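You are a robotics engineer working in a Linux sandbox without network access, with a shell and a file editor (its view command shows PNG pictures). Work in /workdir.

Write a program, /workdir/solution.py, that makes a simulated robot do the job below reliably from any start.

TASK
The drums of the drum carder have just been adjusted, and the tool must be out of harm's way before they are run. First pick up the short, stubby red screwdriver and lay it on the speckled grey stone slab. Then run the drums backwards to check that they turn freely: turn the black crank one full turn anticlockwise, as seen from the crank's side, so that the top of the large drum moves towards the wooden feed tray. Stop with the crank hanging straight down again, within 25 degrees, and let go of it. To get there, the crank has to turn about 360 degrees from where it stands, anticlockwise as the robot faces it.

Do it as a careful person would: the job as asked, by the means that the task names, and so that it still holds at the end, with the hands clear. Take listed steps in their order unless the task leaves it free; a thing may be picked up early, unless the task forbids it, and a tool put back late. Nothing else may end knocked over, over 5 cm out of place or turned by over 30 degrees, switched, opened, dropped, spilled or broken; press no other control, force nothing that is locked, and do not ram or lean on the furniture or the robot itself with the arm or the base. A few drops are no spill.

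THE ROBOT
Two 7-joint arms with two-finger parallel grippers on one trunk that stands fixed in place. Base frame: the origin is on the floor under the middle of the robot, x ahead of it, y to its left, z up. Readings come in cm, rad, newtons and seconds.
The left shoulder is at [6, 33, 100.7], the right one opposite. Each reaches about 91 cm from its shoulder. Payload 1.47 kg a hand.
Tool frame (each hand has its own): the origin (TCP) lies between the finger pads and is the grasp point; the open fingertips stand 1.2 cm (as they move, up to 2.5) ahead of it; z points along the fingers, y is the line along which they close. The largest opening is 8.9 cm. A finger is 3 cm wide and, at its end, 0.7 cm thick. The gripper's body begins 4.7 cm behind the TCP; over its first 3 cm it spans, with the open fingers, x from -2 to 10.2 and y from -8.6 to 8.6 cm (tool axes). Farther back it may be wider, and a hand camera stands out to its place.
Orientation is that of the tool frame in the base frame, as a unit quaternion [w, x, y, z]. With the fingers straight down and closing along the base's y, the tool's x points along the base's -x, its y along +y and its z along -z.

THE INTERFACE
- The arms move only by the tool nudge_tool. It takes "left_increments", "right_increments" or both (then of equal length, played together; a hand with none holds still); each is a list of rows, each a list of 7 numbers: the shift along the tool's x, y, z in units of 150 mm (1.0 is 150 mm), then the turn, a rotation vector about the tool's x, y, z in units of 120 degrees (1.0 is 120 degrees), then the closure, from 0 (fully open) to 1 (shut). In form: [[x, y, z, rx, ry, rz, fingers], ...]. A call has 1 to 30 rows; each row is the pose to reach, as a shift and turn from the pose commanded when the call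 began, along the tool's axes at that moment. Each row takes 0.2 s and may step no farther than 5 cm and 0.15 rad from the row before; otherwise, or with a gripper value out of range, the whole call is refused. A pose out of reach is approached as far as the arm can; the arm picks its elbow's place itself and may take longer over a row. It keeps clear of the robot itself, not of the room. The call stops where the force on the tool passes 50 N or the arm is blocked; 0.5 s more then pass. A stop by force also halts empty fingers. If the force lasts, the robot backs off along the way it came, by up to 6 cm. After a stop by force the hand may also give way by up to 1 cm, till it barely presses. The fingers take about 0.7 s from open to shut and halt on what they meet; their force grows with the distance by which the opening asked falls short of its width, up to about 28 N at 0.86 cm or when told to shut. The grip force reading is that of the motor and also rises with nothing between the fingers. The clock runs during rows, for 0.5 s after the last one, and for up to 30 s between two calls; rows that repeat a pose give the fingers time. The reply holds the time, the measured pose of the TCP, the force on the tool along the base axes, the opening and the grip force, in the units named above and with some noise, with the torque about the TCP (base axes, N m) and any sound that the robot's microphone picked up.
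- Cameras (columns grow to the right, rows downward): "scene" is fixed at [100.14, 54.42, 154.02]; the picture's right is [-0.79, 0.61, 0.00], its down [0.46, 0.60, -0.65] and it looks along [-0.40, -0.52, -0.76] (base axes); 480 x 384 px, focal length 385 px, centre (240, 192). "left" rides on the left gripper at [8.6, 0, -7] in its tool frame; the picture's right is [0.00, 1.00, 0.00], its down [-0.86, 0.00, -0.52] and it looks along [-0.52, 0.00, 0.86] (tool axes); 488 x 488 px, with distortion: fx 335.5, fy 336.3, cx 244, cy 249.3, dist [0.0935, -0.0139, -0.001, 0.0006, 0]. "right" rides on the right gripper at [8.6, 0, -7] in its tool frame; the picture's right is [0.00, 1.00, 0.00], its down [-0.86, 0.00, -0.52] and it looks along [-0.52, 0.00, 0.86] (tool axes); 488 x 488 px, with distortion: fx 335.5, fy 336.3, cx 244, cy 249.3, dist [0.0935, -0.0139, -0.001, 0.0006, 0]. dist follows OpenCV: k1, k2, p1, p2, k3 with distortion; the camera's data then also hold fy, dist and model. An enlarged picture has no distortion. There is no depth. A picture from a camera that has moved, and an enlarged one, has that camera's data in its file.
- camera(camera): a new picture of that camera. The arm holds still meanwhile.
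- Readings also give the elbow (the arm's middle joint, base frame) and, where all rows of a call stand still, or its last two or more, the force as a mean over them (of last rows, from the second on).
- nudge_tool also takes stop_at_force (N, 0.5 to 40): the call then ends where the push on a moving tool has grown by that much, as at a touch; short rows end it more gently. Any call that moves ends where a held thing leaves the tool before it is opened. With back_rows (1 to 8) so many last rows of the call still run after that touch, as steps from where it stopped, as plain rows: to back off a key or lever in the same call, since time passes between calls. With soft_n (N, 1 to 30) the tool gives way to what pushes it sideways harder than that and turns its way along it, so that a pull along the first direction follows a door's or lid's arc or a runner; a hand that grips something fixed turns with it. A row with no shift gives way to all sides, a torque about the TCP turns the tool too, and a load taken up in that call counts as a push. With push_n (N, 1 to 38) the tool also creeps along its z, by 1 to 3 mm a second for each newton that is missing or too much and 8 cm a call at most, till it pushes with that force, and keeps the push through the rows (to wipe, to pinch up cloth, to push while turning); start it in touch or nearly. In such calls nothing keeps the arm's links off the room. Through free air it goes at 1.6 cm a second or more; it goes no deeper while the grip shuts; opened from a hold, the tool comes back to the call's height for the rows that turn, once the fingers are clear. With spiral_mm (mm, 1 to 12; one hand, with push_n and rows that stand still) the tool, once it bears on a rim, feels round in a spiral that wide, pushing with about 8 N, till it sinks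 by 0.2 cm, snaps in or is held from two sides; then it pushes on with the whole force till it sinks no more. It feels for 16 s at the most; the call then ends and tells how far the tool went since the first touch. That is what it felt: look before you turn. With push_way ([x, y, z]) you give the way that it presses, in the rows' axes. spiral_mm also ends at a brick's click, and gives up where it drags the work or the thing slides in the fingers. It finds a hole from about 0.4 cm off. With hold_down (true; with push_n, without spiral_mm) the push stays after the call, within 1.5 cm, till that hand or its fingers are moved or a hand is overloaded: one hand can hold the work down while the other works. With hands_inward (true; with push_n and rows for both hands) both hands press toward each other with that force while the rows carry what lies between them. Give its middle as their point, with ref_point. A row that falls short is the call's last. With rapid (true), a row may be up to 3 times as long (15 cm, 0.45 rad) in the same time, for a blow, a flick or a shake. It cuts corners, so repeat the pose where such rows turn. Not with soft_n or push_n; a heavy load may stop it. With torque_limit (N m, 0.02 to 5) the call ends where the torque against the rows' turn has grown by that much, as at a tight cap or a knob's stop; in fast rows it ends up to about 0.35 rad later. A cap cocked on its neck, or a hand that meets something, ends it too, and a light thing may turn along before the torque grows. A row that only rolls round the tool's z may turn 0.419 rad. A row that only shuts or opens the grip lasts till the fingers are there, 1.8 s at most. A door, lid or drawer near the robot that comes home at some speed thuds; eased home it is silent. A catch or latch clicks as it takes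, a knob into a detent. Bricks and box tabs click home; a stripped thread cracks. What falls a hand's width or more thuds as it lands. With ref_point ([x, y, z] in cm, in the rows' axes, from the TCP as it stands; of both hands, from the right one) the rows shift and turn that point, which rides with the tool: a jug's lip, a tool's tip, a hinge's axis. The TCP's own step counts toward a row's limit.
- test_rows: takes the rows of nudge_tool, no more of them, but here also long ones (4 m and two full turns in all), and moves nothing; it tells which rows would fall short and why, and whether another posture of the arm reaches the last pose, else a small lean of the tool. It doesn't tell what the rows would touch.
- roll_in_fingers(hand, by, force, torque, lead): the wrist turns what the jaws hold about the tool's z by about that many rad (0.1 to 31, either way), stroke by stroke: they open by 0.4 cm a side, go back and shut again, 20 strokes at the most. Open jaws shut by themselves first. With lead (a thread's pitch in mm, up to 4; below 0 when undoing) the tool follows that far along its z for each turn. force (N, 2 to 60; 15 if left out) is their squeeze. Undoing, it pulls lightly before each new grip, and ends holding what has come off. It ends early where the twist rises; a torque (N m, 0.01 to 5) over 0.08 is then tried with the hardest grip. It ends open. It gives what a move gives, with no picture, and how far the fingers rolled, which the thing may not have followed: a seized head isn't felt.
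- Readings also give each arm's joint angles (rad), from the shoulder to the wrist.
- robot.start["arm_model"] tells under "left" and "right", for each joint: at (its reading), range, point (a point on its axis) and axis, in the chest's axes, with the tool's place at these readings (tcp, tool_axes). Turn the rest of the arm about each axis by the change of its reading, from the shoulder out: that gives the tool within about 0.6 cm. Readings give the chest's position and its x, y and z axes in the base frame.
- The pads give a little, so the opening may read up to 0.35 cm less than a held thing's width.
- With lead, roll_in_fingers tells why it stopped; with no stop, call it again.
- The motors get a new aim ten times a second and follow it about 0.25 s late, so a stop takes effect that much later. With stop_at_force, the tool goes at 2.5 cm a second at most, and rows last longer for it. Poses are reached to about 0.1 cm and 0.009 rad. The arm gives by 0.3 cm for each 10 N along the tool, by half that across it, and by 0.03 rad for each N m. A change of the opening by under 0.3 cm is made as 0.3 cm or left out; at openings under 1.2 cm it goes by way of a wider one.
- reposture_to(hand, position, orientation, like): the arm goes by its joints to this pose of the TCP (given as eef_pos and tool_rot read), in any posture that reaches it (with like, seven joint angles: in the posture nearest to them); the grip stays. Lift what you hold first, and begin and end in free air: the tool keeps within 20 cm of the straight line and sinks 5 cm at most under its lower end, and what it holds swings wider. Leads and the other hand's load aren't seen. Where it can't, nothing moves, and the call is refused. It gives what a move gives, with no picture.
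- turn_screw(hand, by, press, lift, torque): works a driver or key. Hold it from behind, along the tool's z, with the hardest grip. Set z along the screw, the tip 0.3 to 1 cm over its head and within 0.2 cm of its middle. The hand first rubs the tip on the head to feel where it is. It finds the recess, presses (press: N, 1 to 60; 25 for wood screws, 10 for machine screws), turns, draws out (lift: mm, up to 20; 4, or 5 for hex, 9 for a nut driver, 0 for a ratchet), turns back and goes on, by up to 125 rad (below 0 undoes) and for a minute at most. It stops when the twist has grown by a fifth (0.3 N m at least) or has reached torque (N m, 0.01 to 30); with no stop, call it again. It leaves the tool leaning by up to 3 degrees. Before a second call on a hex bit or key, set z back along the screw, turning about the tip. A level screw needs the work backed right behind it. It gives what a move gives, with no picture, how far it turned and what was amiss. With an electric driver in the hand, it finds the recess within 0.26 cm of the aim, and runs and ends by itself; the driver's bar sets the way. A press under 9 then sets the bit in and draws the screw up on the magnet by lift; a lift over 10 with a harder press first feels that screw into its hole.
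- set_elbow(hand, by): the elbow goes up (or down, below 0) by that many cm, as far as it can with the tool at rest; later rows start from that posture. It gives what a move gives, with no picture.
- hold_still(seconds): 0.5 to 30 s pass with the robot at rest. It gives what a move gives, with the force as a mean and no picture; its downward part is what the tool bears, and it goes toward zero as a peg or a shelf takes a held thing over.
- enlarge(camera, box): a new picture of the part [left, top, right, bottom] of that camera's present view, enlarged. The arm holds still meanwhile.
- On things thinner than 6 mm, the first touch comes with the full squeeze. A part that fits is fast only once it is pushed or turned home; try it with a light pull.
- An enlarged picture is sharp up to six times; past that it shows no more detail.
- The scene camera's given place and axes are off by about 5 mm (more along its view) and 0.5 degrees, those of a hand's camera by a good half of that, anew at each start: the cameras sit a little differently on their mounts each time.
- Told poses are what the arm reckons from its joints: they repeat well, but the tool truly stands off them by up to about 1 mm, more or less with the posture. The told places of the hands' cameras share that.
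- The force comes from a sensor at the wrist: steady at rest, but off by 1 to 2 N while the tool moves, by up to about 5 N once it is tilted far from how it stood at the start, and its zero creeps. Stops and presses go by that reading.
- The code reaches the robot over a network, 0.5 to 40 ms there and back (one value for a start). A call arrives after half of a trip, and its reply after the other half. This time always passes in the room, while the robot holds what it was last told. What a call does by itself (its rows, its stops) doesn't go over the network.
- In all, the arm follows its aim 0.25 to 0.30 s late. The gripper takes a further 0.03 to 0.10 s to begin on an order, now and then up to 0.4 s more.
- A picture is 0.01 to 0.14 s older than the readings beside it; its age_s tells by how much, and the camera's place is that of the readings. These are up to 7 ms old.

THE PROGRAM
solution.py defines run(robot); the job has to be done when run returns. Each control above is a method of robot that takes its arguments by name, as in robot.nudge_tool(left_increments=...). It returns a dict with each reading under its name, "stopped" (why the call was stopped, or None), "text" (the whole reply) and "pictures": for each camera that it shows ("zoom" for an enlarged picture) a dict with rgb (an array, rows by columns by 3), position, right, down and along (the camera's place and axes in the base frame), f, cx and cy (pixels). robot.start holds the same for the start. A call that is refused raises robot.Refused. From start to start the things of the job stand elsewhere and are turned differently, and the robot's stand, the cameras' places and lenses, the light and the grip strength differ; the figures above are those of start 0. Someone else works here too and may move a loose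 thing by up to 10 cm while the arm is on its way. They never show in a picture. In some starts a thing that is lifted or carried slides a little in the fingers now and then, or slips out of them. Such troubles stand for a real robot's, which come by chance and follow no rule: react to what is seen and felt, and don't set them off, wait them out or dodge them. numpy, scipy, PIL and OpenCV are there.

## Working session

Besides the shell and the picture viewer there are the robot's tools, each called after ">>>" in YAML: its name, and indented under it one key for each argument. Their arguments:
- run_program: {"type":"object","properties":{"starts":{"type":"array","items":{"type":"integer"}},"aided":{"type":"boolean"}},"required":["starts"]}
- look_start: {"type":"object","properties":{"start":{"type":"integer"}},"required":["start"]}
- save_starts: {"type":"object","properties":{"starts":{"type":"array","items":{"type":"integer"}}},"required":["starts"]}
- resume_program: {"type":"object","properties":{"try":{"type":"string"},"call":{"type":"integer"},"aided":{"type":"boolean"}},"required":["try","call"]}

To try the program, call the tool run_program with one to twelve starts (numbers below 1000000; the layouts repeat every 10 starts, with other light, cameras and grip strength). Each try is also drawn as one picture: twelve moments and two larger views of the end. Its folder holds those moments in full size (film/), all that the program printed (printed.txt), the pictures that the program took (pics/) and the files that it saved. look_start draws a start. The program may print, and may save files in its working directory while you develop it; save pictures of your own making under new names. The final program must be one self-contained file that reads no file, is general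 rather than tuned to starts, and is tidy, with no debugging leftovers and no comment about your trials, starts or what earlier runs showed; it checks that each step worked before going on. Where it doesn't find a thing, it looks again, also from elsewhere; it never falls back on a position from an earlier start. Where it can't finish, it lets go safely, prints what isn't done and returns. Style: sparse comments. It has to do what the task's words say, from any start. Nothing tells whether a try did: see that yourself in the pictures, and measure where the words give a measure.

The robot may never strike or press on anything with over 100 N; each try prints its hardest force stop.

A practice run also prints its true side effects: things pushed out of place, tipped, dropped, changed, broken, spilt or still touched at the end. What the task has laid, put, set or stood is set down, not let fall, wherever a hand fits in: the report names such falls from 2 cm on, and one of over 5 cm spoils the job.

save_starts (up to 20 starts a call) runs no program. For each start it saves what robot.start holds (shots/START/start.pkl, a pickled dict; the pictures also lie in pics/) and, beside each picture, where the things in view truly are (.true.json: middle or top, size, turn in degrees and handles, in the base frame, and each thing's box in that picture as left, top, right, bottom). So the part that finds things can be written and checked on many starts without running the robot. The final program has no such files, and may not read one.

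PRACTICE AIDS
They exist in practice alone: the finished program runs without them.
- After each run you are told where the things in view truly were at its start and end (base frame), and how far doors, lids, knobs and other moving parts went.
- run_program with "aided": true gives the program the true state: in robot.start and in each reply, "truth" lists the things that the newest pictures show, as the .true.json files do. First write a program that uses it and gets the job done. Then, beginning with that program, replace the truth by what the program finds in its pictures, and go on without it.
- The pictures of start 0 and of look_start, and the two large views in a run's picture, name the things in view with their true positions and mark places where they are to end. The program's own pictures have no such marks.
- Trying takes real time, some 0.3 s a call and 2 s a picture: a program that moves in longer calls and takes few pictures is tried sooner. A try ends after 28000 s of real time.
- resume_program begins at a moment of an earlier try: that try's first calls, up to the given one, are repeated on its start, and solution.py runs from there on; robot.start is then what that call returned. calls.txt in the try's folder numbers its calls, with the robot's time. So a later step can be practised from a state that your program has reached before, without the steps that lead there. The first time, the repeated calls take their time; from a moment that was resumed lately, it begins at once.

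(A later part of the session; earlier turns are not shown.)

```bash
cd /workdir && sed -n 420,830p solution.py
```

```text
    level = ground.height(view.on_level(outline, level).mean(0)) + Screwdriver.REST
    rim = view.on_level(outline, level)
    _, sides, angle = cv2.minAreaRect(rim[:, :2].astype(np.float32))
    rays = outline_rays(view, outline) if 3 < max(sides) < 14 and 1.5 < min(sides) < 8 else None
    if rays is None:
        return None, np.inf
    slack = max(1.0, np.ptp(outline, axis=0).max() / 80)

    def fitted(build, guess):
        def misses(change):
            driver = build(guess + change)
            depths = (rays @ (driver.at(1.7) - view.eye))[:, None] + np.linspace(-3.6, 3.6, 49)
            gaps = driver.handle_distance(view.eye + depths[..., None] * rays[:, None]).min(1)
            return gaps / depths[:, 24] * view.focal[0] / slack

        fit = least_squares(misses, 0 * guess, loss="cauchy", max_nfev=30, ftol=1e-3)
        return build(guess + fit.x), fit.cost / len(rays)

    yaws = np.radians(angle + np.arange(0, 360, 90))
    flat, cost = min((fitted(lambda p: Screwdriver([p[0], p[1], level], p[2]),
                             np.r_[(rim.mean(0) - 1.9 * heading(yaw))[:2], yaw]) for yaw in yaws), key=itemgetter(1))
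    if cost < 0.3:
        return flat, cost
    half_width = np.sqrt(np.linalg.eigvalsh(np.cov(rays.T))[1])
    middle = view.eye + unit(rays.mean(0)) * 1.15 / half_width
    loose, loose_cost = min((fitted(lambda p: Screwdriver(p[:3], *p[3:]), np.r_[middle - 1.9 * heading(yaw), yaw, pitch])
                             for yaw in yaws for pitch in (-0.3, 0.3)), key=itemgetter(1))
    propped = loose.gap_to(flat) > 1.2 and -1 < loose.centre[2] - ground.bench < 16 and abs(loose.pitch) < 1
    return (loose, loose_cost) if propped and loose_cost < 0.5 * cost else (flat, cost)


def shows_handle(view, driver):
    """Whether the view is red where this screwdriver's handle should be."""
    pixels = view.project(driver.at(np.linspace(-0.3, 4.2, 16)))
    red = redness(sample(view.log, pixels))[view.shows(pixels)] > 0.3
    return len(red) > 0 and red.mean() > 0.8


def morphed(mask, operation, radius):
    kernel = cv2.getStructuringElement(cv2.MORPH_ELLIPSE, (2 * radius + 1,) * 2)
    return cv2.morphologyEx(mask.astype(np.uint8), operation, kernel) > 0


class Ground:
    """The bench from above, with what one view shows of the slab."""

    CELL, CORNER, SLAB_THICKNESS = 0.4, np.array([15.0, -50.0]), 1.6

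    def __init__(self, view, carder):
        self.carder, self.bench = carder, carder.origin[2]
        self.top = self.bench + self.SLAB_THICKNESS
        cells = np.stack(np.meshgrid(np.arange(240), np.arange(300)), -1)
        self.places = np.dstack([self.CORNER + self.CELL * cells, np.full(cells.shape[:2], self.top)])
        pixels = view.project(self.places)
        colours = sample(view.log, pixels)
        light = colours.mean(-1)
        known = view.shows(pixels) & ((self.places - view.eye) @ view.axes[:, 2] > 3) & (redness(colours) < 0.25)
        known = morphed(known, cv2.MORPH_ERODE, 1)
        grain = np.minimum(abs(light - cv2.medianBlur(light, 5)) * 1000, 255)
        if view.hand:
            grain[light > np.log(240)] = 60  # glare wipes out the speckles
        self.speckle = cv2.medianBlur(grain.astype(np.uint8), 9)
        stone = known & (abs(colours[..., 0] - colours[..., 2]) < 0.33) & (abs(colours[..., 1] - light) < 0.1)
        stone &= (cv2.medianBlur(light, 5) > 4.35) & (self.speckle > 20)
        sight = view.eye - self.places[stone]
        sight = self.places[stone] + sight / sight[:, 2:] * np.arange(3, 19, 3)[:, None, None]
        stone[stone] = (carder.clearance(sight).min(0) > 1) & ~carder.covers(sight[0])
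        stone = morphed(morphed(stone, cv2.MORPH_CLOSE, 2), cv2.MORPH_OPEN, 2)
        self.stone = stone | (~known & morphed(stone, cv2.MORPH_CLOSE, 14))
        self.known, self.bare = known, morphed(known & ~stone, cv2.MORPH_OPEN, 3)

    def height(self, points):
        cells = np.clip(np.rint((points[..., :2] - self.CORNER) / self.CELL), 0, [239, 299]).astype(int)
        beside = np.where(self.stone[cells[..., 1], cells[..., 0]], self.top, self.bench)
        return np.where(self.carder.covers(points), self.bench + Carder.TRAY_FLOOR, beside)

    def slab_middle(self, expected=None):
        """The slab's middle, or None; what is hidden round the expected middle counts as stone."""
        stone = self.stone
        if expected is not None:
            stone = stone | (~self.known & (np.linalg.norm(self.places - expected, axis=-1) < 9.5))
        count, labels = cv2.connectedComponents(morphed(stone, cv2.MORPH_OPEN, 4).astype(np.uint8))
        patches = [labels == label for label in range(1, count)]
        for patch in sorted(patches, key=np.sum, reverse=True):
            hull = cv2.convexHull(cv2.findNonZero(patch.astype(np.uint8)))
            moments = cv2.moments(hull)
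            area, seen = moments["m00"], patch & self.known
            if (150 < area * self.CELL ** 2 < 560 and patch.sum() > 0.65 * area and seen.sum() > 0.2 * area
                    and np.median(self.speckle[seen]) > 32):
                return np.r_[self.CORNER + self.CELL * np.array([moments["m10"], moments["m01"]]) / area, self.top]
        return None

    def carries(self, driver, margin):
        """Whether there is stone all round the screwdriver, as far as this view shows."""
        body = driver.at(np.linspace(driver.TIP + 1, driver.END, 6))
        near = np.linalg.norm(self.places[..., None, :2] - body[:, :2], axis=-1).min(-1) < margin
        return (self.stone | ~self.known)[near].mean() > 0.6 and not self.bare[near].any()


def find_crank(view, carder):
    """The crank's angle, anticlockwise from straight down, or None."""
    angles = np.radians(np.arange(-180, 180, 0.5))
    grip = np.stack([carder.crank_point(angles, along) for along in np.linspace(-3, -8.5, 8)], 1)
    arm = np.stack([carder.crank_point(angles, -radius / 9, radius) for radius in np.linspace(3.5, 9, 5)], 1)
    contrasts = []
    for part, half_width in ((grip, 0.95), (arm, 1.1)):
        across = unit(np.cross(part[:, -1:] - part[:, :1], part - view.eye))
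        offsets = half_width * np.array([-1.45, 1.45, -0.7, 0.7])[:, None]
        pixels = view.project(part[:, :, None] + offsets * across[:, :, None])
        light = sample(view.log, pixels).mean(-1)
        contrasts.append(np.clip(light[..., :2] - light[..., 2:], -0.5, 0.5).mean(-1) * view.shows(pixels).all(-1))
    score = gaussian_filter1d(np.hstack(contrasts).mean(1), 3, mode="wrap")
    return angles[score.argmax()] if score.max() > 0.2 else None


def aimed(azimuth, tilt, lean=0.0):
    """The tool's axes with the camera toward the azimuth and the fingers tilted that way from straight down."""
    angles = np.stack(np.broadcast_arrays(azimuth, np.negative(lean), np.negative(tilt)), -1)
    return Rot.from_euler("ZXY", angles).as_matrix() * [1, -1, -1]


def swing_and_twist(rotation):
    """Splits the tool's axes into a turn about the vertical and a swing of the fingers from straight down."""
    axis = np.cross(-UP, rotation[..., 2])
    swing = unit(axis + 1e-12) * np.arccos(np.clip(-rotation[..., 2:, 2], -1, 1))
    twist = turned(-swing) @ rotation
    return swing, np.arctan2(twist[..., 1, 0], twist[..., 0, 0])


@lru_cache
def hand_points(opening):
    """Points on the fingers and on the rest of the hand, in the tool frame."""
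    finger = finger_points(opening)
    body = [lattice((-x, x), (-5.1, 5.1), (z, z), gap=1.3) for z, x in ((-4.7, 2), (-6, 2.3), (-8.5, 2.7), (-12, 3.2))]
    body += [lattice((-5.5, -3), (-1.7, 1.7), (-12, -8.2), gap=1.8), lattice((7.4, 10.9), (-1.4, 1.4), (-10, -6.4), gap=2)]
    body += [arc(z, (0, 0), 4.4, np.arange(0, 360, 36))[:, ::-1] for z in (-15, -19, -24)]
    return np.vstack([finger, finger * [1, -1, 1]]), np.vstack(body)


def placed(points, positions, rotations):
    return positions[:, None] + points @ rotations.transpose(0, 2, 1)


def way_out(rotation):
    """The direction in which the fingers come and go: between up and back, along their pads."""
    up = unit(UP - rotation[..., 2:, 1] * rotation[..., 1])
    return unit(up - rotation[..., 2])


def shortfall(value, least):
    return np.maximum(least - value, 0)


class Arm:
    """Tells how well tool poses suit an arm."""

    def __init__(self, hand, start):
        model = start["arm_model"][hand]
        self.hand = hand
        self.shoulder = start["chest position"] + np.array(model["point"][0]) @ start["chest axes"]
        self.roll_sense = -np.sign(np.dot(model["axis"][-1], model["tool_axes"][2]))

    def bearing(self, position):
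        away = position - self.shoulder
        return np.arctan2(away[..., 1], away[..., 0])

    def wrist(self, positions, rotations):
        fingers = rotations[..., 2]
        inward = self.shoulder - positions
        return positions - 24.7 * fingers + 7.6 * unit(inward - fingers * (inward * fingers).sum(-1, keepdims=True))

    def reach_left(self, positions, rotations):
        return 64.9 - np.linalg.norm(self.wrist(positions, rotations) - self.shoulder, axis=-1)

    def drawn_in(self, positions, rotations):
        """The positions, drawn level toward the shoulder where they lie out of reach."""
        inward = unit((self.shoulder - positions) * [1, 1, 0])
        return positions + 1.15 * inward * shortfall(self.reach_left(positions, rotations), 0.4)[:, None]

    def strain(self, positions, rotations, carder):
        """Zero where the arm reaches the pose with its last joint in range and its forearm off the carder."""
        twist = abs(wrapped(swing_and_twist(rotations)[1] - self.bearing(positions)))
        wrist = self.wrist(positions, rotations)
        inward = unit(self.shoulder - wrist)
        forearm = wrist + np.linspace(0, 24, 5)[:, None, None] * (inward + 0.2 * UP)
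        bulge = 5.2 + 4 * abs(unit(np.cross(rotations[..., 2], inward))[:, 2])
        room = np.minimum(carder.clearance(forearm).min(0), wrist[:, 2] - carder.origin[2] - 3) - bulge
        return (0.3 * shortfall(self.reach_left(positions, rotations), 0.6) + 3 * shortfall(-twist, -2.4)
                + 0.3 * shortfall(room, 0))


def evolve(score, low, high):
    """The best row between the bounds, by differential evolution."""
    rows = rng.uniform(low, high, (500, len(low)))
    scores = score(rows)
    for _ in range(36):
        best = np.argsort(-scores)[:36]
        rows, scores = rows[best], scores[best]
        first, second, third = rows[rng.integers(len(rows), size=(3, 48))]
        trials = np.clip(first + rng.uniform(0.3, 1.0, (48, 1)) * (second - third), low, high)
        rows, scores = np.vstack([rows, trials]), np.r_[scores, score(trials)]
    return rows[scores.argmax()]


@dataclass(frozen=True)
class Pinch:
    """A kind of grip: the stretch of the screwdriver that it takes and the widths that go with it."""

    stretch: tuple
    opening: float
    held: tuple
    camera_side: int = 1

    def fits(self, width):
        return self.held[0] < width < self.held[1]


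PINCHES = [Pinch((-4.4, -1.3), opening, (0.3, 0.95)) for opening in (1.3, 1.7, 2.3, 3.1)]
PINCHES += [Pinch((1.5, 4.2), 4.6, (1.9, 3.4), side) for side in (1, -1)]


@dataclass
class Grasp:
    pinch: Pinch
    shape: np.ndarray
    position: np.ndarray
    rotation: np.ndarray
    held: Screwdriver
    hold: float
    score: float


def rate_grasps(arm, pinch, shapes, driver, ground, slab):
    """Poses and scores for rows of (place along the screwdriver, tilt, lean, skew); below zero won't do."""
    along, tilt, lean, skew = shapes.T
    fingers, body = hand_points(pinch.opening)
    tip, side = tip_ahead(pinch.held[0]), pinch.camera_side
    rotations = driver.axes @ aimed(skew, tilt, lean) * [side, side, 1]
    axes = driver.axes @ turned(skew[:, None] * UP)
    up = np.cross(rotations[..., 1], axes[..., 0]) * side
    positions = driver.at(along) - 1.2 * up - tip * rotations[..., 2]
    tips = placed(fingers, positions, rotations)
    sunk = shortfall((tips[..., 2] - ground.height(tips)).min(1), 0.15 + tip - tip_ahead(pinch.opening))
    positions += up * (sunk / np.maximum(up[:, 2], 0.3))[:, None]

    # The screwdriver swings into line with the pads as they close.
    def in_line(stations):
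        return driver.at(along)[:, None] + (stations - along[:, None])[..., None] * axes[:, None, :, 0]

    taken = (in_line(np.linspace(*pinch.stretch, 16)) - positions[:, None]) @ rotations
    inset = np.minimum(1.5 - abs(taken[..., 0]), tip - 0.1 - taken[..., 2])
    hold = np.clip(inset, 0, 0.6).mean(1) * np.ptp(pinch.stretch)
    swung = (ground.carder.clearance(in_line(np.array([-4.6, -0.6, 2, 4]))) - [0.3, 1.4, 1.4, 1.4]).min(1)

    points = placed(np.vstack([fingers, body]), positions, rotations)
    tips, rest = points[:, :len(fingers)], points[:, len(fingers):]
    out = way_out(rotations)[:, None]
    room = np.min([ground.carder.clearance(points + back * out).min(1) + 0.03 * back for back in (0, 1.5, 4, 7)], 0)
    room = np.minimum(room, (rest[..., 2] - ground.height(rest)).min(1) - 1)
    spare = np.min([driver.distance(tips + back * out).min(1) for back in (0, 0.8)], 0)
    if pinch.stretch[1] < driver.COLLAR:
        nose = ((placed(fingers[fingers[:, 2] > tip - 0.5] * [1, 0, 1], positions, rotations)
                 - driver.at(along)[:, None]) @ axes)
        nose = driver.centre + (nose + along[:, None, None] * [1, 0, 0]) @ driver.axes.T
        spare = np.minimum(spare, driver.handle_distance(nose).min(1))

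    onward = 8.0
    if slab is not None:
        swing = np.arccos(-rotations[:, 2, 2])
        onward = arm.reach_left(slab - 2 * heading(arm.bearing(slab)), aimed(arm.bearing(slab), swing))
    merit = (3 + np.minimum(hold, 0.9) + np.minimum(room, 0.9) + 1.5 * np.minimum(spare, 0.6) + np.minimum(swung, 0.2)
             + 0.12 * np.minimum(arm.reach_left(positions, rotations), 3) + 0.03 * np.clip(onward, -10, 8)
             - 0.6 * abs(skew) - 0.25 * abs(lean) - 0.1 * abs(tilt - 0.4 * side))
    fault = (shortfall(room, 0.1) + shortfall(spare, 0.22) + 3 * shortfall(hold, 0.1) + shortfall(swung, -0.5)
             + arm.strain(positions, rotations, ground.carder)
             + 0.3 * shortfall(arm.reach_left(positions + 7 * out[:, 0], rotations), 0.3))
    return positions, rotations, hold, np.where(fault > 0, -fault, merit)


def plan_grasp(arm, driver, ground, slab, failed=()):
    """The best grasp of the screwdriver that is unlike those that failed, or None."""
    def best_of(pinch):
        def score(shapes):
            scores = rate_grasps(arm, pinch, shapes, driver, ground, slab)[-1]
            for other in failed:
                alike = (other.pinch.stretch == pinch.stretch) & (abs(shapes - other.shape)[:, 1:].max(1) < 0.25)
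                scores[alike & (scores > 0)] *= 0.7
            return scores

        shape = evolve(score, (pinch.stretch[0] - 1, -1.1, -0.75, -0.7), (pinch.stretch[1] + 0.5, 1.3, 0.75, 0.7))
        (position,), (rotation,), (hold,), _ = rate_grasps(arm, pinch, shape[None], driver, ground, slab)
        held = Screwdriver(driver.at(shape[0]), driver.yaw + shape[3], driver.pitch)
        held.centre = held.at(-shape[0])
        return Grasp(pinch, shape, position, rotation, held, hold, score(shape[None])[0])

    best = max(map(best_of, PINCHES), key=lambda grasp: grasp.score)
    return best if best.score > 0 else None


@dataclass
class Drag:
    hand: str
    position: np.ndarray
    rotation: np.ndarray
    way: np.ndarray
    score: float


def rate_drags(arm, shapes, driver, way, ground):
    """Poses and scores for rows of (place along the screwdriver, swing in x and y, twist, share of the way)."""
    along, twist, share = shapes[:, [0, 3, 4]].T
    rotations = turned(shapes[:, 1:4] * [1, 1, 0]) @ aimed(twist + arm.bearing(driver.centre), 0.0)
    points = placed(np.vstack(hand_points(0.0)), np.zeros((len(shapes), 3)), rotations)
    lowness = np.exp((points[..., 2:].min(1, keepdims=True) - points[..., 2:]) / 0.03)
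    tops = driver.at(along) + np.outer(np.interp(along, *driver.HANDLE), UP)
    positions = tops - (points * lowness).sum(1) / lowness.sum(1)
    points += positions[:, None]
    drawn = np.outer(share, way)
    steps = [0 * drawn, drawn / 2, drawn, drawn + UP, UP + 0 * drawn, UP + 3 * way_out(rotations)]
    room = np.min([ground.carder.clearance(points + step[:, None]).min(1) for step in steps], 0)
    merit = (3 + np.minimum(room, 1.2) + 1.5 * share + 0.15 * np.minimum(arm.reach_left(positions, rotations), 3)
             - 0.5 * np.linalg.norm(shapes[:, 1:3], axis=1) - 0.1 * abs(twist) - 0.1 * abs(along - 2))
    fault = shortfall(room, 0.25) + sum(arm.strain(positions + step, rotations, ground.carder) for step in (0, drawn))
    return positions, rotations, np.where(fault > 0, -fault, merit)


def plan_drag(arms, driver, way, ground):
    """How shut fingers can press on the handle and draw it along the way, or None."""
    def best_of(arm):
        shape = evolve(lambda shapes: rate_drags(arm, shapes, driver, way, ground)[-1],
                       (-0.4, -1.25, -1.25, -1.7, 0.3), (3.4, 1.25, 1.25, 1.7, 1))
        (position,), (rotation,), (score,) = rate_drags(arm, shape[None], driver, way, ground)
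        return Drag(arm.hand, position, rotation, shape[4] * way, score)

    best = max(map(best_of, arms), key=lambda drag: drag.score * (1.15 if drag.hand == "left" else 1))
    return best if best.score > 0 else None


def plan_laying(arm, grasp, slab, carder):
    """The tool's pose that lays the held screwdriver level near the slab's middle, and how it then lies; or None."""
    spots = slab + [0 * UP, *(radius * heading(angle) for radius in (1.5, 3, 4.5) for angle in np.arange(8) * np.pi / 4)]
    turns = np.radians(np.arange(-180, 180, 6))
    index, turn = (grid.ravel() for grid in np.meshgrid(np.arange(len(spots)), turns))
    centres, yaws = spots[index] + Screwdriver.REST * UP, grasp.held.yaw + turn
    carried = turned(yaws[:, None] * UP) @ grasp.held.axes.T
    positions, rotations = centres + carried @ (grasp.position - grasp.held.centre), carried @ grasp.rotation
    points = placed(np.vstack(hand_points(grasp.pinch.opening)), positions, rotations)
    positions[:, 2] += shortfall(points[..., 2].min(1), slab[2] + 0.1)
    body = placed(np.outer([-4.6, -0.6, 2, 4], [1, 0, 0]), centres, turned(yaws[:, None] * UP))
    room = np.minimum(carder.clearance(points).min(1), carder.clearance(body).min(1) - 1.5)
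    reach_left = arm.reach_left(positions, rotations)
    merit = (0.5 * np.minimum(room, 3) + 0.2 * np.minimum(reach_left, 4) - 0.15 * np.maximum(reach_left - 35, 0)
             - 0.6 * abs(turn) - 0.15 * ((spots[index] - slab) ** 2).sum(1))
    merit[(room < 0.15) | (arm.strain(positions, rotations, carder) > 0)] = -np.inf
    k = merit.argmax()
    return (positions[k], rotations[k], Screwdriver(centres[k], yaws[k])) if merit[k] > -np.inf else None


def plan_look(arm, spot, azimuth, carder):
    """A pose from which the hand's camera has the spot in view beyond the fingers."""
    back = np.arange(12, 40, 2.0)
    positions = spot + 15 * UP - np.outer(back, heading(azimuth))
    rotations = aimed(azimuth, np.arctan2(back, 26) + 0.36)
    room = carder.clearance(placed(np.vstack(hand_points(OPEN)), positions, rotations)).min(1)
    usable = np.flatnonzero((room > 2) & (arm.strain(positions, rotations, carder) == 0))
    return (positions[usable[0]], rotations[usable[0]]) if len(usable) else None


class Unfinished(Exception):
    """A step that could not be done."""


class Slipped(Exception):
    """The screwdriver has left the fingers."""


class Body:
    """Moves the arms, works the fingers and takes the pictures."""

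    def __init__(self, robot):
        self.robot, self.readings = robot, robot.start
        self.arms = {hand: Arm(hand, robot.start) for hand in HANDS}
        self.opening = dict.fromkeys(HANDS, OPEN)

    def pose(self, hand):
        return tool_pose(self.readings, hand)

    def width(self, hand):
        return self.readings[hand + "_width"]

    def contorted(self, hand):
        """Whether the wrist is bent backwards or a link is rolled far round."""
        joints = np.array(self.readings[hand + "_joint angles"])
        return joints[5] < 0 or abs(joints[0:5:2]).max() > 2.2

    def view(self, camera):
        picture = self.robot.camera(camera=camera)["pictures"][camera]
        return View(picture, camera, self.readings) if camera in HANDS else View(picture)

    def play(self, hand, start, positions, rotations, **options):
        """One call from the pose commanded last through these poses; tells whether it ran to its end."""
        shifts = (positions - start[0]) @ start[1] / 15
        turns = Rot.from_matrix(start[1].T @ rotations).as_rotvec() / np.radians(120)
        rows = np.column_stack([shifts, turns, np.full(len(shifts), 1 - self.opening[hand] / OPEN)])
        self.readings = self.robot.nudge_tool(**{hand + "_increments": rows.tolist()}, **options)
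        return not self.readings["stopped"]

    def set_fingers(self, hand, opening):
        self.opening[hand] = opening
        for _ in range(3):
            position, rotation = self.pose(hand)
```

```bash
cd /workdir && sed -n 830,1250p solution.py
```

```text
            position, rotation = self.pose(hand)
            if self.play(hand, (position, rotation), np.array([position] * 4), np.array([rotation] * 4)):
                return

    def reposture(self, hand, position, rotation):
        """Goes there with the elbow up and all joints far from their stops."""
        orientation = np.roll(Rot.from_matrix(rotation).as_quat(), 1)
        self.readings = self.robot.reposture_to(hand=hand, position=position.tolist(), orientation=orientation.tolist(),
                                                like=[0, 0.15, 0, 1.7, 0, 1.2, 0])

    def route(self, hand, position, rotation, lifts, step):
        """Poses on the way to a goal, by way of points that far out from its start and its end."""
        arm, (start, facing) = self.arms[hand], self.pose(hand)
        swings, twists = swing_and_twist(np.array([facing, rotation]))
        bearings = arm.bearing(np.array([start, position]))
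        # Twists are counted as the last joint is wound, so that the tool never turns through its stop.
        wound = np.array([0 if self.contorted(hand) else arm.roll_sense * self.readings[hand + "_joint angles"][-1], 0])
        twists = bearings + wound + wrapped(twists - bearings - wound)
        ends = np.column_stack([[start, position], swings, twists])
        outs = np.pad(way_out(np.array([facing, rotation])), ((0, 0), (0, 4)))
        poses = []
        for first, last in chain(ends[0], *(end + lift * out for end, lift, out in zip(ends, lifts, outs) if lift), ends[1]):
            change = last - first
            count = max(np.linalg.norm(change[:3]) / step, (np.linalg.norm(change[3:6]) + abs(change[6])) / 0.11)
            poses += list(np.linspace(first, last, int(count) + 2)[1:])
        poses = np.array(poses)
        rotations = turned(poses[:, 3:6]) @ aimed(poses[:, 6], 0.0)
        return arm.drawn_in(poses[:, :3], rotations), rotations

    def move(self, hand, position, rotation, lifts=(0, 0), step=3.5, **options):
        """Tells whether the tool got there."""
        positions, rotations = self.route(hand, position, rotation, lifts, step)
        for rows in np.array_split(np.arange(len(positions)), len(positions) // 21 + 1):
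            if not self.play(hand, self.pose(hand), positions[rows], rotations[rows], **options):
                return False
            there, facing = self.pose(hand)
            askew = Rot.from_matrix(facing.T @ rotations[rows[-1]]).magnitude()
            if np.linalg.norm(there - positions[rows[-1]]) > 1 or askew > 0.035:
                return False
        return True

    def travel(self, hand, position, rotation, carder, load=(), step=3.5):
        """Moves by the lowest way that keeps the hand and its load clear of the carder and the bench."""
        points = np.vstack([*hand_points(round(self.width(hand), 1)), *load])

        def crowding(lifts):
            positions, rotations = self.route(hand, position, rotation, lifts, 0.8)
            swept = placed(points, positions, rotations)
            room = np.minimum(carder.clearance(swept), swept[..., 2] - carder.origin[2] - Ground.SLAB_THICKNESS).min(1)
            near_ends = [room[end] + 0.3 * np.linalg.norm(positions - positions[end], axis=1) for end in (0, -1)]
            return shortfall(room, np.minimum(np.minimum(*near_ends), 2.5) - 0.2).max()

        choices = sorted(product((0, 2, 4, 7, 10, 15, 22), repeat=2), key=lambda lifts: lifts[0] + 1.5 * lifts[1])
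        clear = next((lifts for lifts in choices if crowding(lifts) == 0), None)
        return self.move(hand, position, rotation, clear or min(choices, key=crowding), step)


class Job:
    def __init__(self, robot):
        self.body = Body(robot)
        self.carder = self.mounts = self.slab = self.grasp = None
        self.carder_views = {}
        self.failed_grasps = []

    def rest_pose(self, hand):
        return self.body.arms[hand].shoulder + [46, 0, 18], aimed(0.0, 0.2)

    def park(self, hand):
        """Takes the hand to its rest, and the arm back to its usual posture."""
        position, rotation = self.rest_pose(hand)
        if self.body.travel(hand, position, rotation, self.carder) and not self.body.contorted(hand):
            return
        here, facing = self.body.pose(hand)
        self.body.travel(hand, np.r_[here[:2], position[2]], facing, self.carder)
        if self.body.pose(hand)[0][2] < position[2] - 12:
            raise Unfinished(f"the {hand} arm could not be raised")
        self.body.reposture(hand, position, rotation)

    def reach(self, hand, position, rotation):
        """Travels there, by way of the rest if the arm's posture is a hindrance; tells whether it arrived."""
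        if not self.body.contorted(hand) and self.body.travel(hand, position, rotation, self.carder):
            return True
        self.park(hand)
        return any(self.body.travel(hand, position, rotation, self.carder) for _ in range(2))

    def go(self, hand, position, rotation, opening=None):
        """Travels there; the fingers narrow before the way and widen after it."""
        if opening is not None and opening < self.body.opening[hand]:
            self.body.set_fingers(hand, opening)
        if not self.reach(hand, position, rotation):
            raise Unfinished(f"the {hand} arm did not get where it had to")
        if opening is not None and opening > self.body.opening[hand]:
            self.body.set_fingers(hand, opening)

    def raise_hands(self):
        for hand in HANDS:
            position, rotation = self.body.pose(hand)
            self.body.move(hand, np.r_[position[:2], self.rest_pose(hand)[0][2]], rotation)
            try:
                self.body.reposture(hand, *self.rest_pose(hand))
            except self.body.robot.Refused:
                self.park(hand)

    def look(self, hand, survey=None):
        """A picture from the hand; the first one of a survey's name also goes into the fit of the carder."""
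        view = self.body.view(hand)
        if survey and survey not in self.carder_views:
            views = {**self.carder_views, survey: view}
            carder, mounts, found = best_fit(fit_carder(guess, self.mounts, views.values(), 0.6)
                                             for guess in scattered([self.carder], 1.5, 16))
            if found > 0.75:
                self.carder, self.mounts, self.carder_views = carder, mounts, views
        return view.mounted(self.mounts[hand])

    def find_carder(self):
        start = self.body.readings
        scene = View(start["pictures"]["scene"])
        views = [View(start["pictures"][hand], hand, start) for hand in HANDS]
        for shift, least in ((None, 0.9), ((3, -5, 7), 0.88), ((-3, 12, 6), 0.85), ((5, -7, 0), 0.8)):
            if shift:
                for hand in HANDS:
                    position, rotation = self.body.pose(hand)
                    self.body.move(hand, position + shift, rotation)
                scene, views = self.body.view("scene"), [self.body.view(hand) for hand in HANDS]
            carder, mounts, found = best_fit(fit_carder(guess, {view.hand: find_mount(view) for view in views}, views, 1.5)
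                                             for guess in scattered(list(guess_carders(scene)), 2.5, 25))
            if found > least:
                self.carder, self.mounts = carder, mounts
                self.carder_views = {view.hand: view for view in views}
                self.slab = Ground(scene, carder).slab_middle()
                return
        raise Unfinished("the carder was not found")

    def looks_at(self, spots):
        """Takes the left hand to a view of each spot in turn."""
        arm, seen = self.body.arms["left"], []
        for spot in spots:
            if any(np.linalg.norm(spot - other) < 4 for other in seen):
                continue
            seen.append(spot)
            azimuth, survey = arm.bearing(spot), None
            if self.carder.covers(spot):
                spot = self.carder.to_base([self.carder.to_own(spot)[0], 25, 6])
                azimuth, survey = self.carder.place[3], "tray"
            pose = plan_look(arm, spot, azimuth, self.carder)
            if pose and self.reach("left", *pose):
                yield self.look("left", survey)

    def bench_spots(self):
        """A sweep of the bench beside the tray."""
        return self.carder.to_base([(x, y, 1.3) for x, y in ((16, 36), (-2, 36), (-6, 22), (-20, 22), (-18, 38), (-30, 32))])

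    def find_slab(self, views):
        """Brings the slab's place up to date by the first view that shows it."""
        for view in views:
            middle = Ground(view, self.carder).slab_middle(self.slab)
            if middle is not None:
                self.slab = middle
                return True
        return False

    def screwdriver_in(self, view, near):
        ground = Ground(view, self.carder)
        fits = [fit_handle(view, outline, ground) for outline in red_outlines(view)]
        drivers = [driver for driver, cost in fits if cost < 0.75]
        return min(drivers, key=lambda driver: np.linalg.norm(driver.centre - near), default=None), ground

    def red_spots(self, near):
        """Where the scene camera shows red of about the handle's size, the nearest first."""
        view = self.body.view("scene")
        ground, spots = Ground(view, self.carder), []
        for outline in red_outlines(view):
            level = ground.height(view.on_level(outline, ground.bench + 6).mean(0)) + Screwdriver.REST
            rim = view.on_level(outline, level)
            if np.ptp(rim, axis=0).max() < 12:
                spots.append(rim.mean(0))
        return sorted(spots, key=lambda spot: np.linalg.norm(spot - near))

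    def find_screwdriver(self, near, from_here):
        def spots():
            yield near
            yield from self.red_spots(near)[:3]
            yield from self.carder.to_base([(x, 23, 6) for x in (10, 17, 24)])
            yield from self.bench_spots()

        def views():
            if from_here:
                yield self.look("left")
            yield from self.looks_at(spots())

        for view in views():
            driver, ground = self.screwdriver_in(view, near)
            if driver:
                return driver, ground
        raise Unfinished("the screwdriver was not found")

    def back_out(self, hand, distance):
        position, rotation = self.body.pose(hand)
        self.body.move(hand, position + distance * way_out(rotation), rotation, step=2)

    def draw_out(self, driver, ground):
        """Draws the screwdriver with a fingertip to where it is easier to take; tells where that is."""
        goal = (15.3, 23.5, 0) if self.carder.covers(driver.centre) else (0, 37, 0)
        way = (self.carder.to_base(goal) - driver.centre) * [1, 1, 0]
        way /= max(1, np.linalg.norm(way) / 10)
        drag = plan_drag(self.body.arms.values(), driver, way, ground) if np.linalg.norm(way) > 1 else None
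        if drag is None:
            return None
        hand, rotation = drag.hand, drag.rotation
        if hand == "right":
            self.park("left")
        self.go(hand, drag.position + UP + 6 * way_out(rotation), rotation, 0.0)
        if (self.body.move(hand, drag.position + 1.2 * UP, rotation, step=0.5, stop_at_force=4)
                and not self.body.move(hand, drag.position - 0.6 * UP, rotation, step=0.25, stop_at_force=3)):
            self.body.move(hand, self.body.pose(hand)[0] + drag.way, rotation, step=0.4,
                           push_n=4, push_way=(-UP @ rotation).tolist())
        self.body.move(hand, self.body.pose(hand)[0] + UP, rotation, step=0.3)
        self.back_out(hand, 6)
        if hand == "right":
            self.park("right")
        return driver.centre + drag.way

    def pick_up(self, grasp, driver):
        """Closes in step by step, watching the screwdriver; tells whether the fingers have it."""
        out, shift = way_out(grasp.rotation), np.zeros(3)
        self.go("left", grasp.position + 7 * out, grasp.rotation, grasp.pinch.opening)
        for back in (7, 2.2, 0):
            goal = grasp.position + shift + back * out
            if back < 7:
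                self.body.move("left", goal, grasp.rotation, step=0.5, stop_at_force=5)
            view = self.look("left")
            seen = self.screwdriver_in(view, driver.centre)[0]
            in_place = seen.gap_to(driver) < (0.6 if back else 1.0) if seen else shows_handle(view, driver)
            if not in_place:
                break
            if back < 7 and np.linalg.norm(self.body.pose("left")[0] - goal) > 0.9:
                self.failed_grasps.append(grasp)
                break
            if seen:
                shift = (seen.at(grasp.shape[0]) - driver.at(grasp.shape[0])) * [1, 1, 0]
        else:
            self.body.set_fingers("left", 0.0)
            if grasp.pinch.fits(self.body.width("left")):
                self.grasp = grasp
                return True
            self.failed_grasps.append(grasp)
            self.body.set_fingers("left", grasp.pinch.opening)
        self.back_out("left", 8 - back)
        return False

    def check_hold(self):
        if self.body.readings["stopped"]:
            self.body.set_fingers("left", 0.0)
        if not self.grasp.pinch.fits(self.body.width("left")):
            raise Slipped

    def lift(self):
        self.back_out("left", 4)
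        self.check_hold()

    def carry(self, position, rotation):
        load = (self.grasp.held.surface() - self.grasp.position) @ self.grasp.rotation
        for _ in range(3):
            arrived = self.body.travel("left", position, rotation, self.carder, load, step=2)
            self.check_hold()
            if arrived:
                return
        raise Unfinished("the way was blocked with the screwdriver in the hand")

    def touch_down(self, position, rotation):
        """Lowers the screwdriver till it bears on what is under it."""
        for force in (4, 10):
            self.body.move("left", position - 0.4 * UP, rotation, step=0.4, stop_at_force=force)
            self.check_hold()
            if self.body.pose("left")[0][2] < position[2] + 0.5:
                return

    def release(self):
        self.body.set_fingers("left", self.grasp.pinch.opening)
        self.grasp = None
        self.back_out("left", 10)

    def lay_on_slab(self):
        """Carries the screwdriver to the slab, which it keeps an eye on, and sets it down; tells where."""
        def views():
            yield self.look("left")
            yield self.body.view("scene")
            self.carry(position + 16 * way_out(rotation), rotation)
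            yield self.look("left")

        def over_stone():
            return tries_left == 0 or Ground(self.look("left"), self.carder).carries(laid, 1 + 0.4 * tries_left)

        self.lift()
        for tries_left in range(5, -1, -1):
            aimed_at = self.slab
            laying = plan_laying(self.body.arms["left"], self.grasp, aimed_at, self.carder)
            if laying is None:
                raise Unfinished("the slab is out of reach")
            position, rotation, laid = laying
            self.carry(position + 4 * UP, rotation)
            if not self.find_slab(views()) or np.linalg.norm(self.slab - aimed_at) > (2.5 if tries_left > 2 else 4):
                continue
            self.body.move("left", position + 1.2 * UP, rotation, step=0.7, stop_at_force=8)
            self.check_hold()
            if over_stone():
                self.touch_down(position, rotation)
                if over_stone():
                    self.release()
                    return laid.centre
            self.lift()
        raise Unfinished("no clear place on the slab was found")

    def lies_on_slab(self, driver, ground):
        middle = ground.slab_middle(self.slab)
        central = middle is not None and np.linalg.norm(middle - driver.centre) < 4
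        return abs(driver.pitch) < 0.15 and (central or ground.carries(driver, 1.8))

    def put_screwdriver_away(self):
        if self.slab is None and not self.find_slab(self.looks_at(self.bench_spots())):
            raise Unfinished("the slab was not found")
        near, from_here, laid, drags = self.carder.to_base([15, 23, 6]), False, False, 0
        for _ in range(28):
            driver, ground = self.find_screwdriver(near, from_here)
            if laid and self.lies_on_slab(driver, ground):
                self.park("left")
                return
            near, from_here, laid = driver.centre, True, False
            grasp = plan_grasp(self.body.arms["left"], driver, ground, self.slab, self.failed_grasps)
            if drags < 8 and (grasp is None or grasp.hold < 0.3):
                drawn_to = self.draw_out(driver, ground)
                if drawn_to is not None:
                    near, from_here, drags = drawn_to, False, drags + 1
                    continue
            if grasp is None:
                raise Unfinished("the screwdriver lies where the fingers cannot get at it")
            try:
                if self.pick_up(grasp, driver):
                    near, laid = self.lay_on_slab(), True
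            except Slipped:
                near = self.body.pose("left")[0]
                near[2] = ground.height(near) + Screwdriver.REST
                self.release()
        raise Unfinished("the screwdriver did not come to lie on the slab")

    def crank_pose(self, angles):
        """The right hand's pose on the crank's grip, from above and leaning away from the carder."""
        rotation = aimed(self.carder.place[3] + np.pi, np.radians(-15))
        return self.carder.crank_point(angles, -7.2) - 1.1 * rotation[:, 2], rotation

    def measure_crank(self, expected):
        """The crank's angle, counted so that it is nearest to the expected one."""
        (grip,), rotation = self.crank_pose(expected)
        (lowest,), _ = self.crank_pose(0.0)
        for position in (np.r_[grip[:2], max(lowest[2] + 28, grip[2] + 14)], grip - 12 * rotation[:, 2], lowest + 36 * UP):
            self.go("right", position, rotation)
            angle = find_crank(self.look("right", "crank"), self.carder)
            if angle is not None:
                return expected + wrapped(angle - expected)
        raise Unfinished("the crank was not found")

    def wind(self, angle, goal):
        """Takes the crank's grip, turns it toward the goal and lets go; tells how far the hand got."""
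        (grip,), rotation = self.crank_pose(angle)
        self.go("right", grip - 12 * rotation[:, 2], rotation, 4.4)
        self.body.move("right", grip - 3 * rotation[:, 2], rotation, step=2)
        if self.body.move("right", grip, rotation, step=0.5, stop_at_force=8):
            self.body.set_fingers("right", 0.0)
            stops = np.linspace(angle, goal, int(abs(goal - angle) / 0.8) + 2)
            for first, last in chain(*stops):
                if not 1.2 < self.body.width("right") < 2.8:
                    break
                positions = self.crank_pose(np.linspace(first, last, 10))[0]
                angle = last
                if not self.body.play("right", (positions[0], rotation), positions[1:], np.array([rotation] * 9),
                                      stop_at_force=20):
                    break
            self.body.set_fingers("right", 4.4)
        self.body.move("right", self.body.pose("right")[0] - 12 * rotation[:, 2], rotation, step=2)
        return angle

    def turn_crank(self):
        angle = self.measure_crank(0.0)
        goal = 2 * np.pi + np.clip(angle, -0.2, 0.2)
        for _ in range(4):
            angle = self.measure_crank(self.wind(angle, goal))
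            if abs(angle - goal) < 0.12:
                self.park("right")
                return
        raise Unfinished(f"the crank stands {abs(np.degrees(goal - angle)):.0f} degrees off a full turn")

    def let_go(self):
        """Puts a held screwdriver back where it was taken, frees the crank and raises the hands."""
        if self.grasp:
            with suppress(Slipped, Unfinished):
                self.carry(self.grasp.position + 4 * way_out(self.grasp.rotation), self.grasp.rotation)
            with suppress(Slipped):
                self.touch_down(self.grasp.position, self.grasp.rotation)
            self.release()
        if self.body.opening["right"] < self.body.width("right") - 1:
            self.body.set_fingers("right", 4.4)
            self.back_out("right", 10)
        for hand in HANDS if self.carder else ():
            self.park(hand)


def run(robot):
    job = Job(robot)
    to_do = ["lay the screwdriver on the slab", "turn the crank once anticlockwise"]
    try:
        job.find_carder()
        job.raise_hands()
        for step in (job.put_screwdriver_away, job.turn_crank):
            step()
            to_do.pop(0)
    except (Unfinished, robot.Refused) as trouble:
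        with suppress(Unfinished, robot.Refused):
            job.let_go()
        print(f"Not done: {'; '.join(to_do)} ({trouble}).")
```

>>> run_program:
  starts: [5786]
  aided: false

```text
start 5786: the program ran to its end; ended at 108 s after 55 calls; force stops 0; side effects: none; picture: runs/027_start5786/film.png
truly, at the start (base frame, cm): stubby screwdriver middle [73.2, -9.9, 85.9], turned 135.0 degrees; granite slab middle [47.1, 14.2, 80.8], turned -42.0 degrees; crank middle [45.2, -15.7, 87.0], turned to 0.0 degrees (shut 0.0, open 360.0); crank side rear block screw middle [46.7, -20.1, 93.2], turned to -0.0 degrees (shut 0.0, open 360.0); yellow hold-down lever middle [39.6, -29.7, 88.8], turned to 0.0 degrees (shut 0.0, open 90.0); crank side bearing block middle [48.0, -18.7, 91.1], slid to -0.08 (shut -0.2, open 0.4); hold-down jaw middle [41.5, -27.7, 87.9], slid to -0.01 (shut -0.1, open 0.2); crank side front block screw middle [51.9, -14.9, 93.2], turned to -0.0 degrees (shut 0.0, open 360.0); large drum middle [57.6, -27.5, 90.0], turned to 0.0 degrees (shut 0.0, open 360.0); rear cap screw middle [56.5, -10.3, 92.9], turned to -0.0 degrees (shut 0.0, open 360.0); front cap screw middle [61.2, -5.4, 92.9], turned to -0.0 degrees (shut 0.0, open 360.0); fibre guard middle [57.8, -11.4, 92.9], slid to 0.0 (shut 0.0, open 0.8); fibre guard screw middle [57.8, -11.5, 92.8], turned to -0.0 degrees (shut 0.0, open 360.0); ink pad middle [29.0, 26.9, 80.8], turned 135.0 degrees; pulley side rear block screw middle [65.7, -39.0, 93.2], turned to -0.0 degrees (shut 0.0, open 360.0); crank grip middle [40.5, -12.9, 79.8], turned to 0.0 degrees (shut 0.0, open 360.0)
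truly, at the end (base frame, cm): stubby screwdriver middle [48.2, 15.1, 82.9], turned 138.0 degrees; granite slab middle [47.1, 14.2, 80.8], turned -42.0 degrees; crank middle [45.2, -15.7, 87.0], turned to -359.6 degrees (shut 0.0, open 360.0); pulley side rear block screw middle [65.7, -39.0, 93.2], turned to 0.0 degrees (shut 0.0, open 360.0); large drum middle [57.6, -27.5, 90.0], turned to -359.6 degrees (shut 0.0, open 360.0); crank side front block screw middle [51.9, -14.9, 93.2], turned to 0.0 degrees (shut 0.0, open 360.0); crank side bearing block middle [48.0, -18.7, 91.1], slid to -0.08 (shut -0.2, open 0.4); pulley side bearing block middle [66.9, -37.7, 91.1], slid to 0.01 (shut -0.2, open 0.4); pulley side front block screw middle [70.8, -33.8, 93.2], turned to 0.0 degrees (shut 0.0, open 360.0); yellow hold-down lever middle [39.6, -29.7, 88.8], turned to 0.0 degrees (shut 0.0, open 90.0); hold-down jaw middle [41.5, -27.7, 87.9], slid to -0.01 (shut -0.1, open 0.2); fibre guard middle [57.8, -11.4, 92.9], slid to 0.0 (shut 0.0, open 0.8); fibre guard screw middle [57.8, -11.5, 92.8], turned to 0.0 degrees (shut 0.0, open 360.0); rear cap screw middle [56.5, -10.3, 92.9], turned to 0.0 degrees (shut 0.0, open 360.0); small drum middle [68.2, -18.7, 88.9], turned to -71.9 degrees (shut 0.0, open 360.0); drum carder middle [63.8, -21.8, 87.7], turned 135.0 degrees
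truly, parts that move: crank turns from 0 (shut) to 360 (open) degrees: 0 at the start, -359.6 to 0.4 on the way, -359.6 at the end; crank side rear block screw turns from 0 (shut) to 360 (open) degrees: -0 at the start, -0 to -0 on the way, 0 at the end; yellow hold-down lever turns from 0 (shut) to 90 (open) degrees: 0 at the start, 0 to 0 on the way, 0 at the end; crank side bearing block slides from -2 (shut) to 4 (open) mm: -0.8 at the start, -0.8 to -0.8 on the way, -0.8 at the end; hold-down jaw slides from -1 (shut) to 2 (open) mm: -0.1 at the start, -0.1 to -0.1 on the way, -0.1 at the end; crank side front block screw turns from 0 (shut) to 360 (open) degrees: -0 at the start, -0 to -0 on the way, 0 at the end; large drum turns from 0 (shut) to 360 (open) degrees: 0 at the start, -359.6 to 0.4 on the way, -359.6 at the end; rear cap screw turns from 0 (shut) to 360 (open) degrees: -0 at the start, -0 to -0 on the way, 0 at the end
```

View /workdir/runs/027_start5786/film.png

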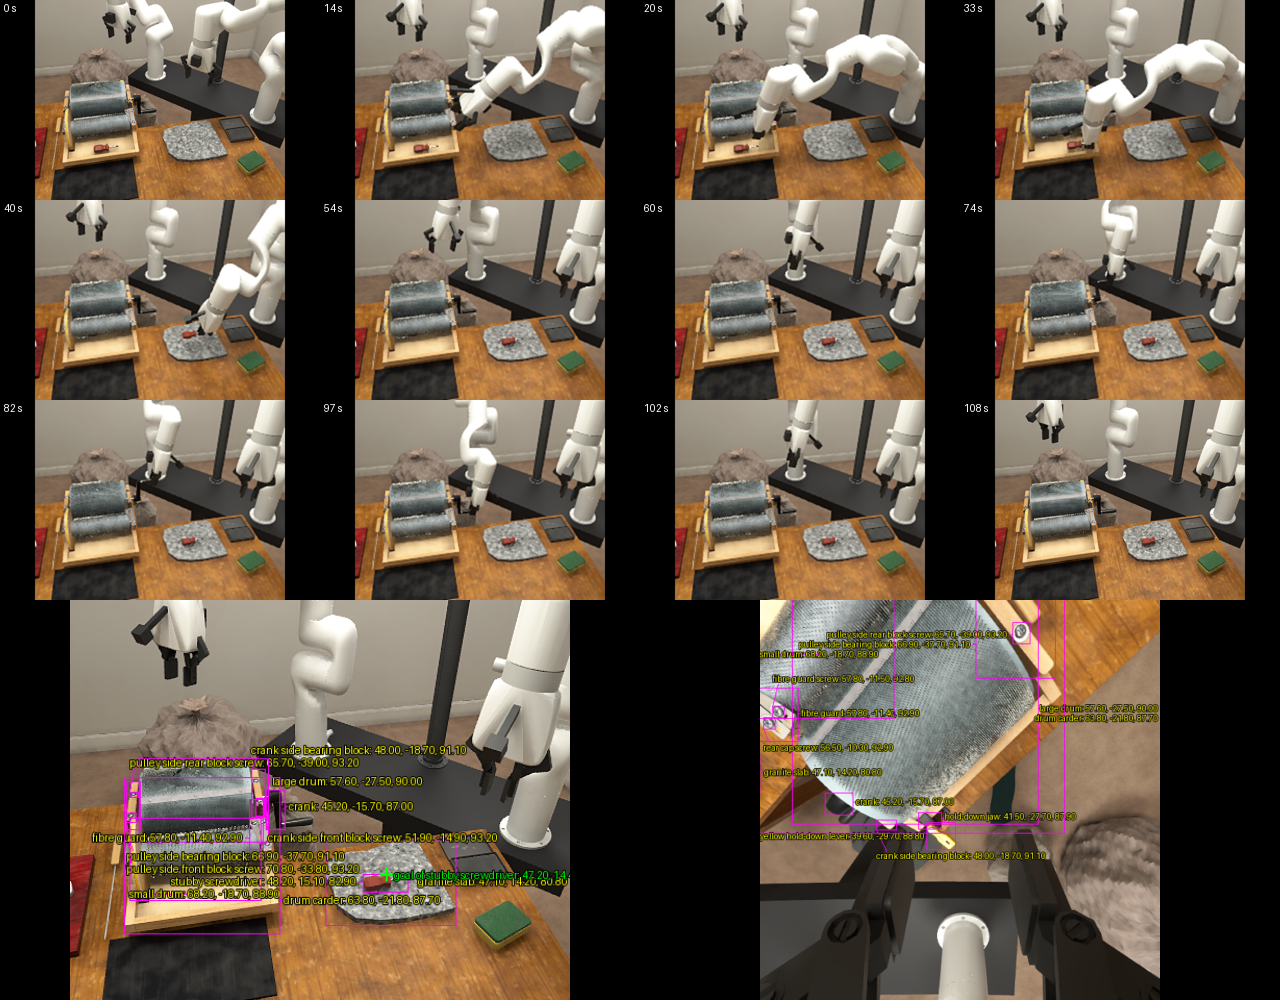

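```bash
cd /workdir && cat runs/027_start5786/printed.txt; cat runs/027_start5786/calls.txt | cut -c1-140
```

```text
1 2.6 s nudge_tool
2 6.1 s reposture_to
3 7.0 s nudge_tool
4 10.5 s reposture_to
5 14.1 s nudge_tool
6 14.2 s camera
7 18.5 s nudge_tool
8 20.2 s nudge_tool
9 20.2 s camera
10 22.8 s nudge_tool
11 22.8 s camera
12 24.2 s nudge_tool
13 24.2 s camera
14 27.6 s nudge_tool
15 29.2 s nudge_tool
16 29.2 s camera
17 31.8 s nudge_tool
18 31.8 s camera
19 33.4 s nudge_tool
20 33.4 s camera
21 35.2 s nudge_tool
22 36.3 s nudge_tool
23 40.5 s nudge_tool
24 40.5 s camera
25 42.1 s nudge_tool
26 42.1 s camera
27 43.8 s nudge_tool
28 45.1 s nudge_tool
29 45.1 s camera
30 46.7 s nudge_tool
31 48.2 s nudge_tool
32 48.2 s camera
33 50.8 s nudge_tool
34 53.8 s nudge_tool
35 56.7 s nudge_tool
36 56.7 s camera
37 60.1 s nudge_tool
38 61.6 s nudge_tool
39 63.2 s nudge_tool
40 64.9 s nudge_tool
41 66.7 s nudge_tool
42 70.5 s nudge_tool
43 74.2 s nudge_tool
44 78.1 s nudge_tool
45 81.8 s nudge_tool
46 85.6 s nudge_tool
47 89.4 s nudge_tool
48 93.2 s nudge_tool
49 97.0 s nudge_tool
50 98.8 s nudge_tool
51 100.7 s nudge_tool
52 102.2 s nudge_tool
53 102.2 s camera
54 105.2 s nudge_tool
55 108.1 s nudge_tool
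```

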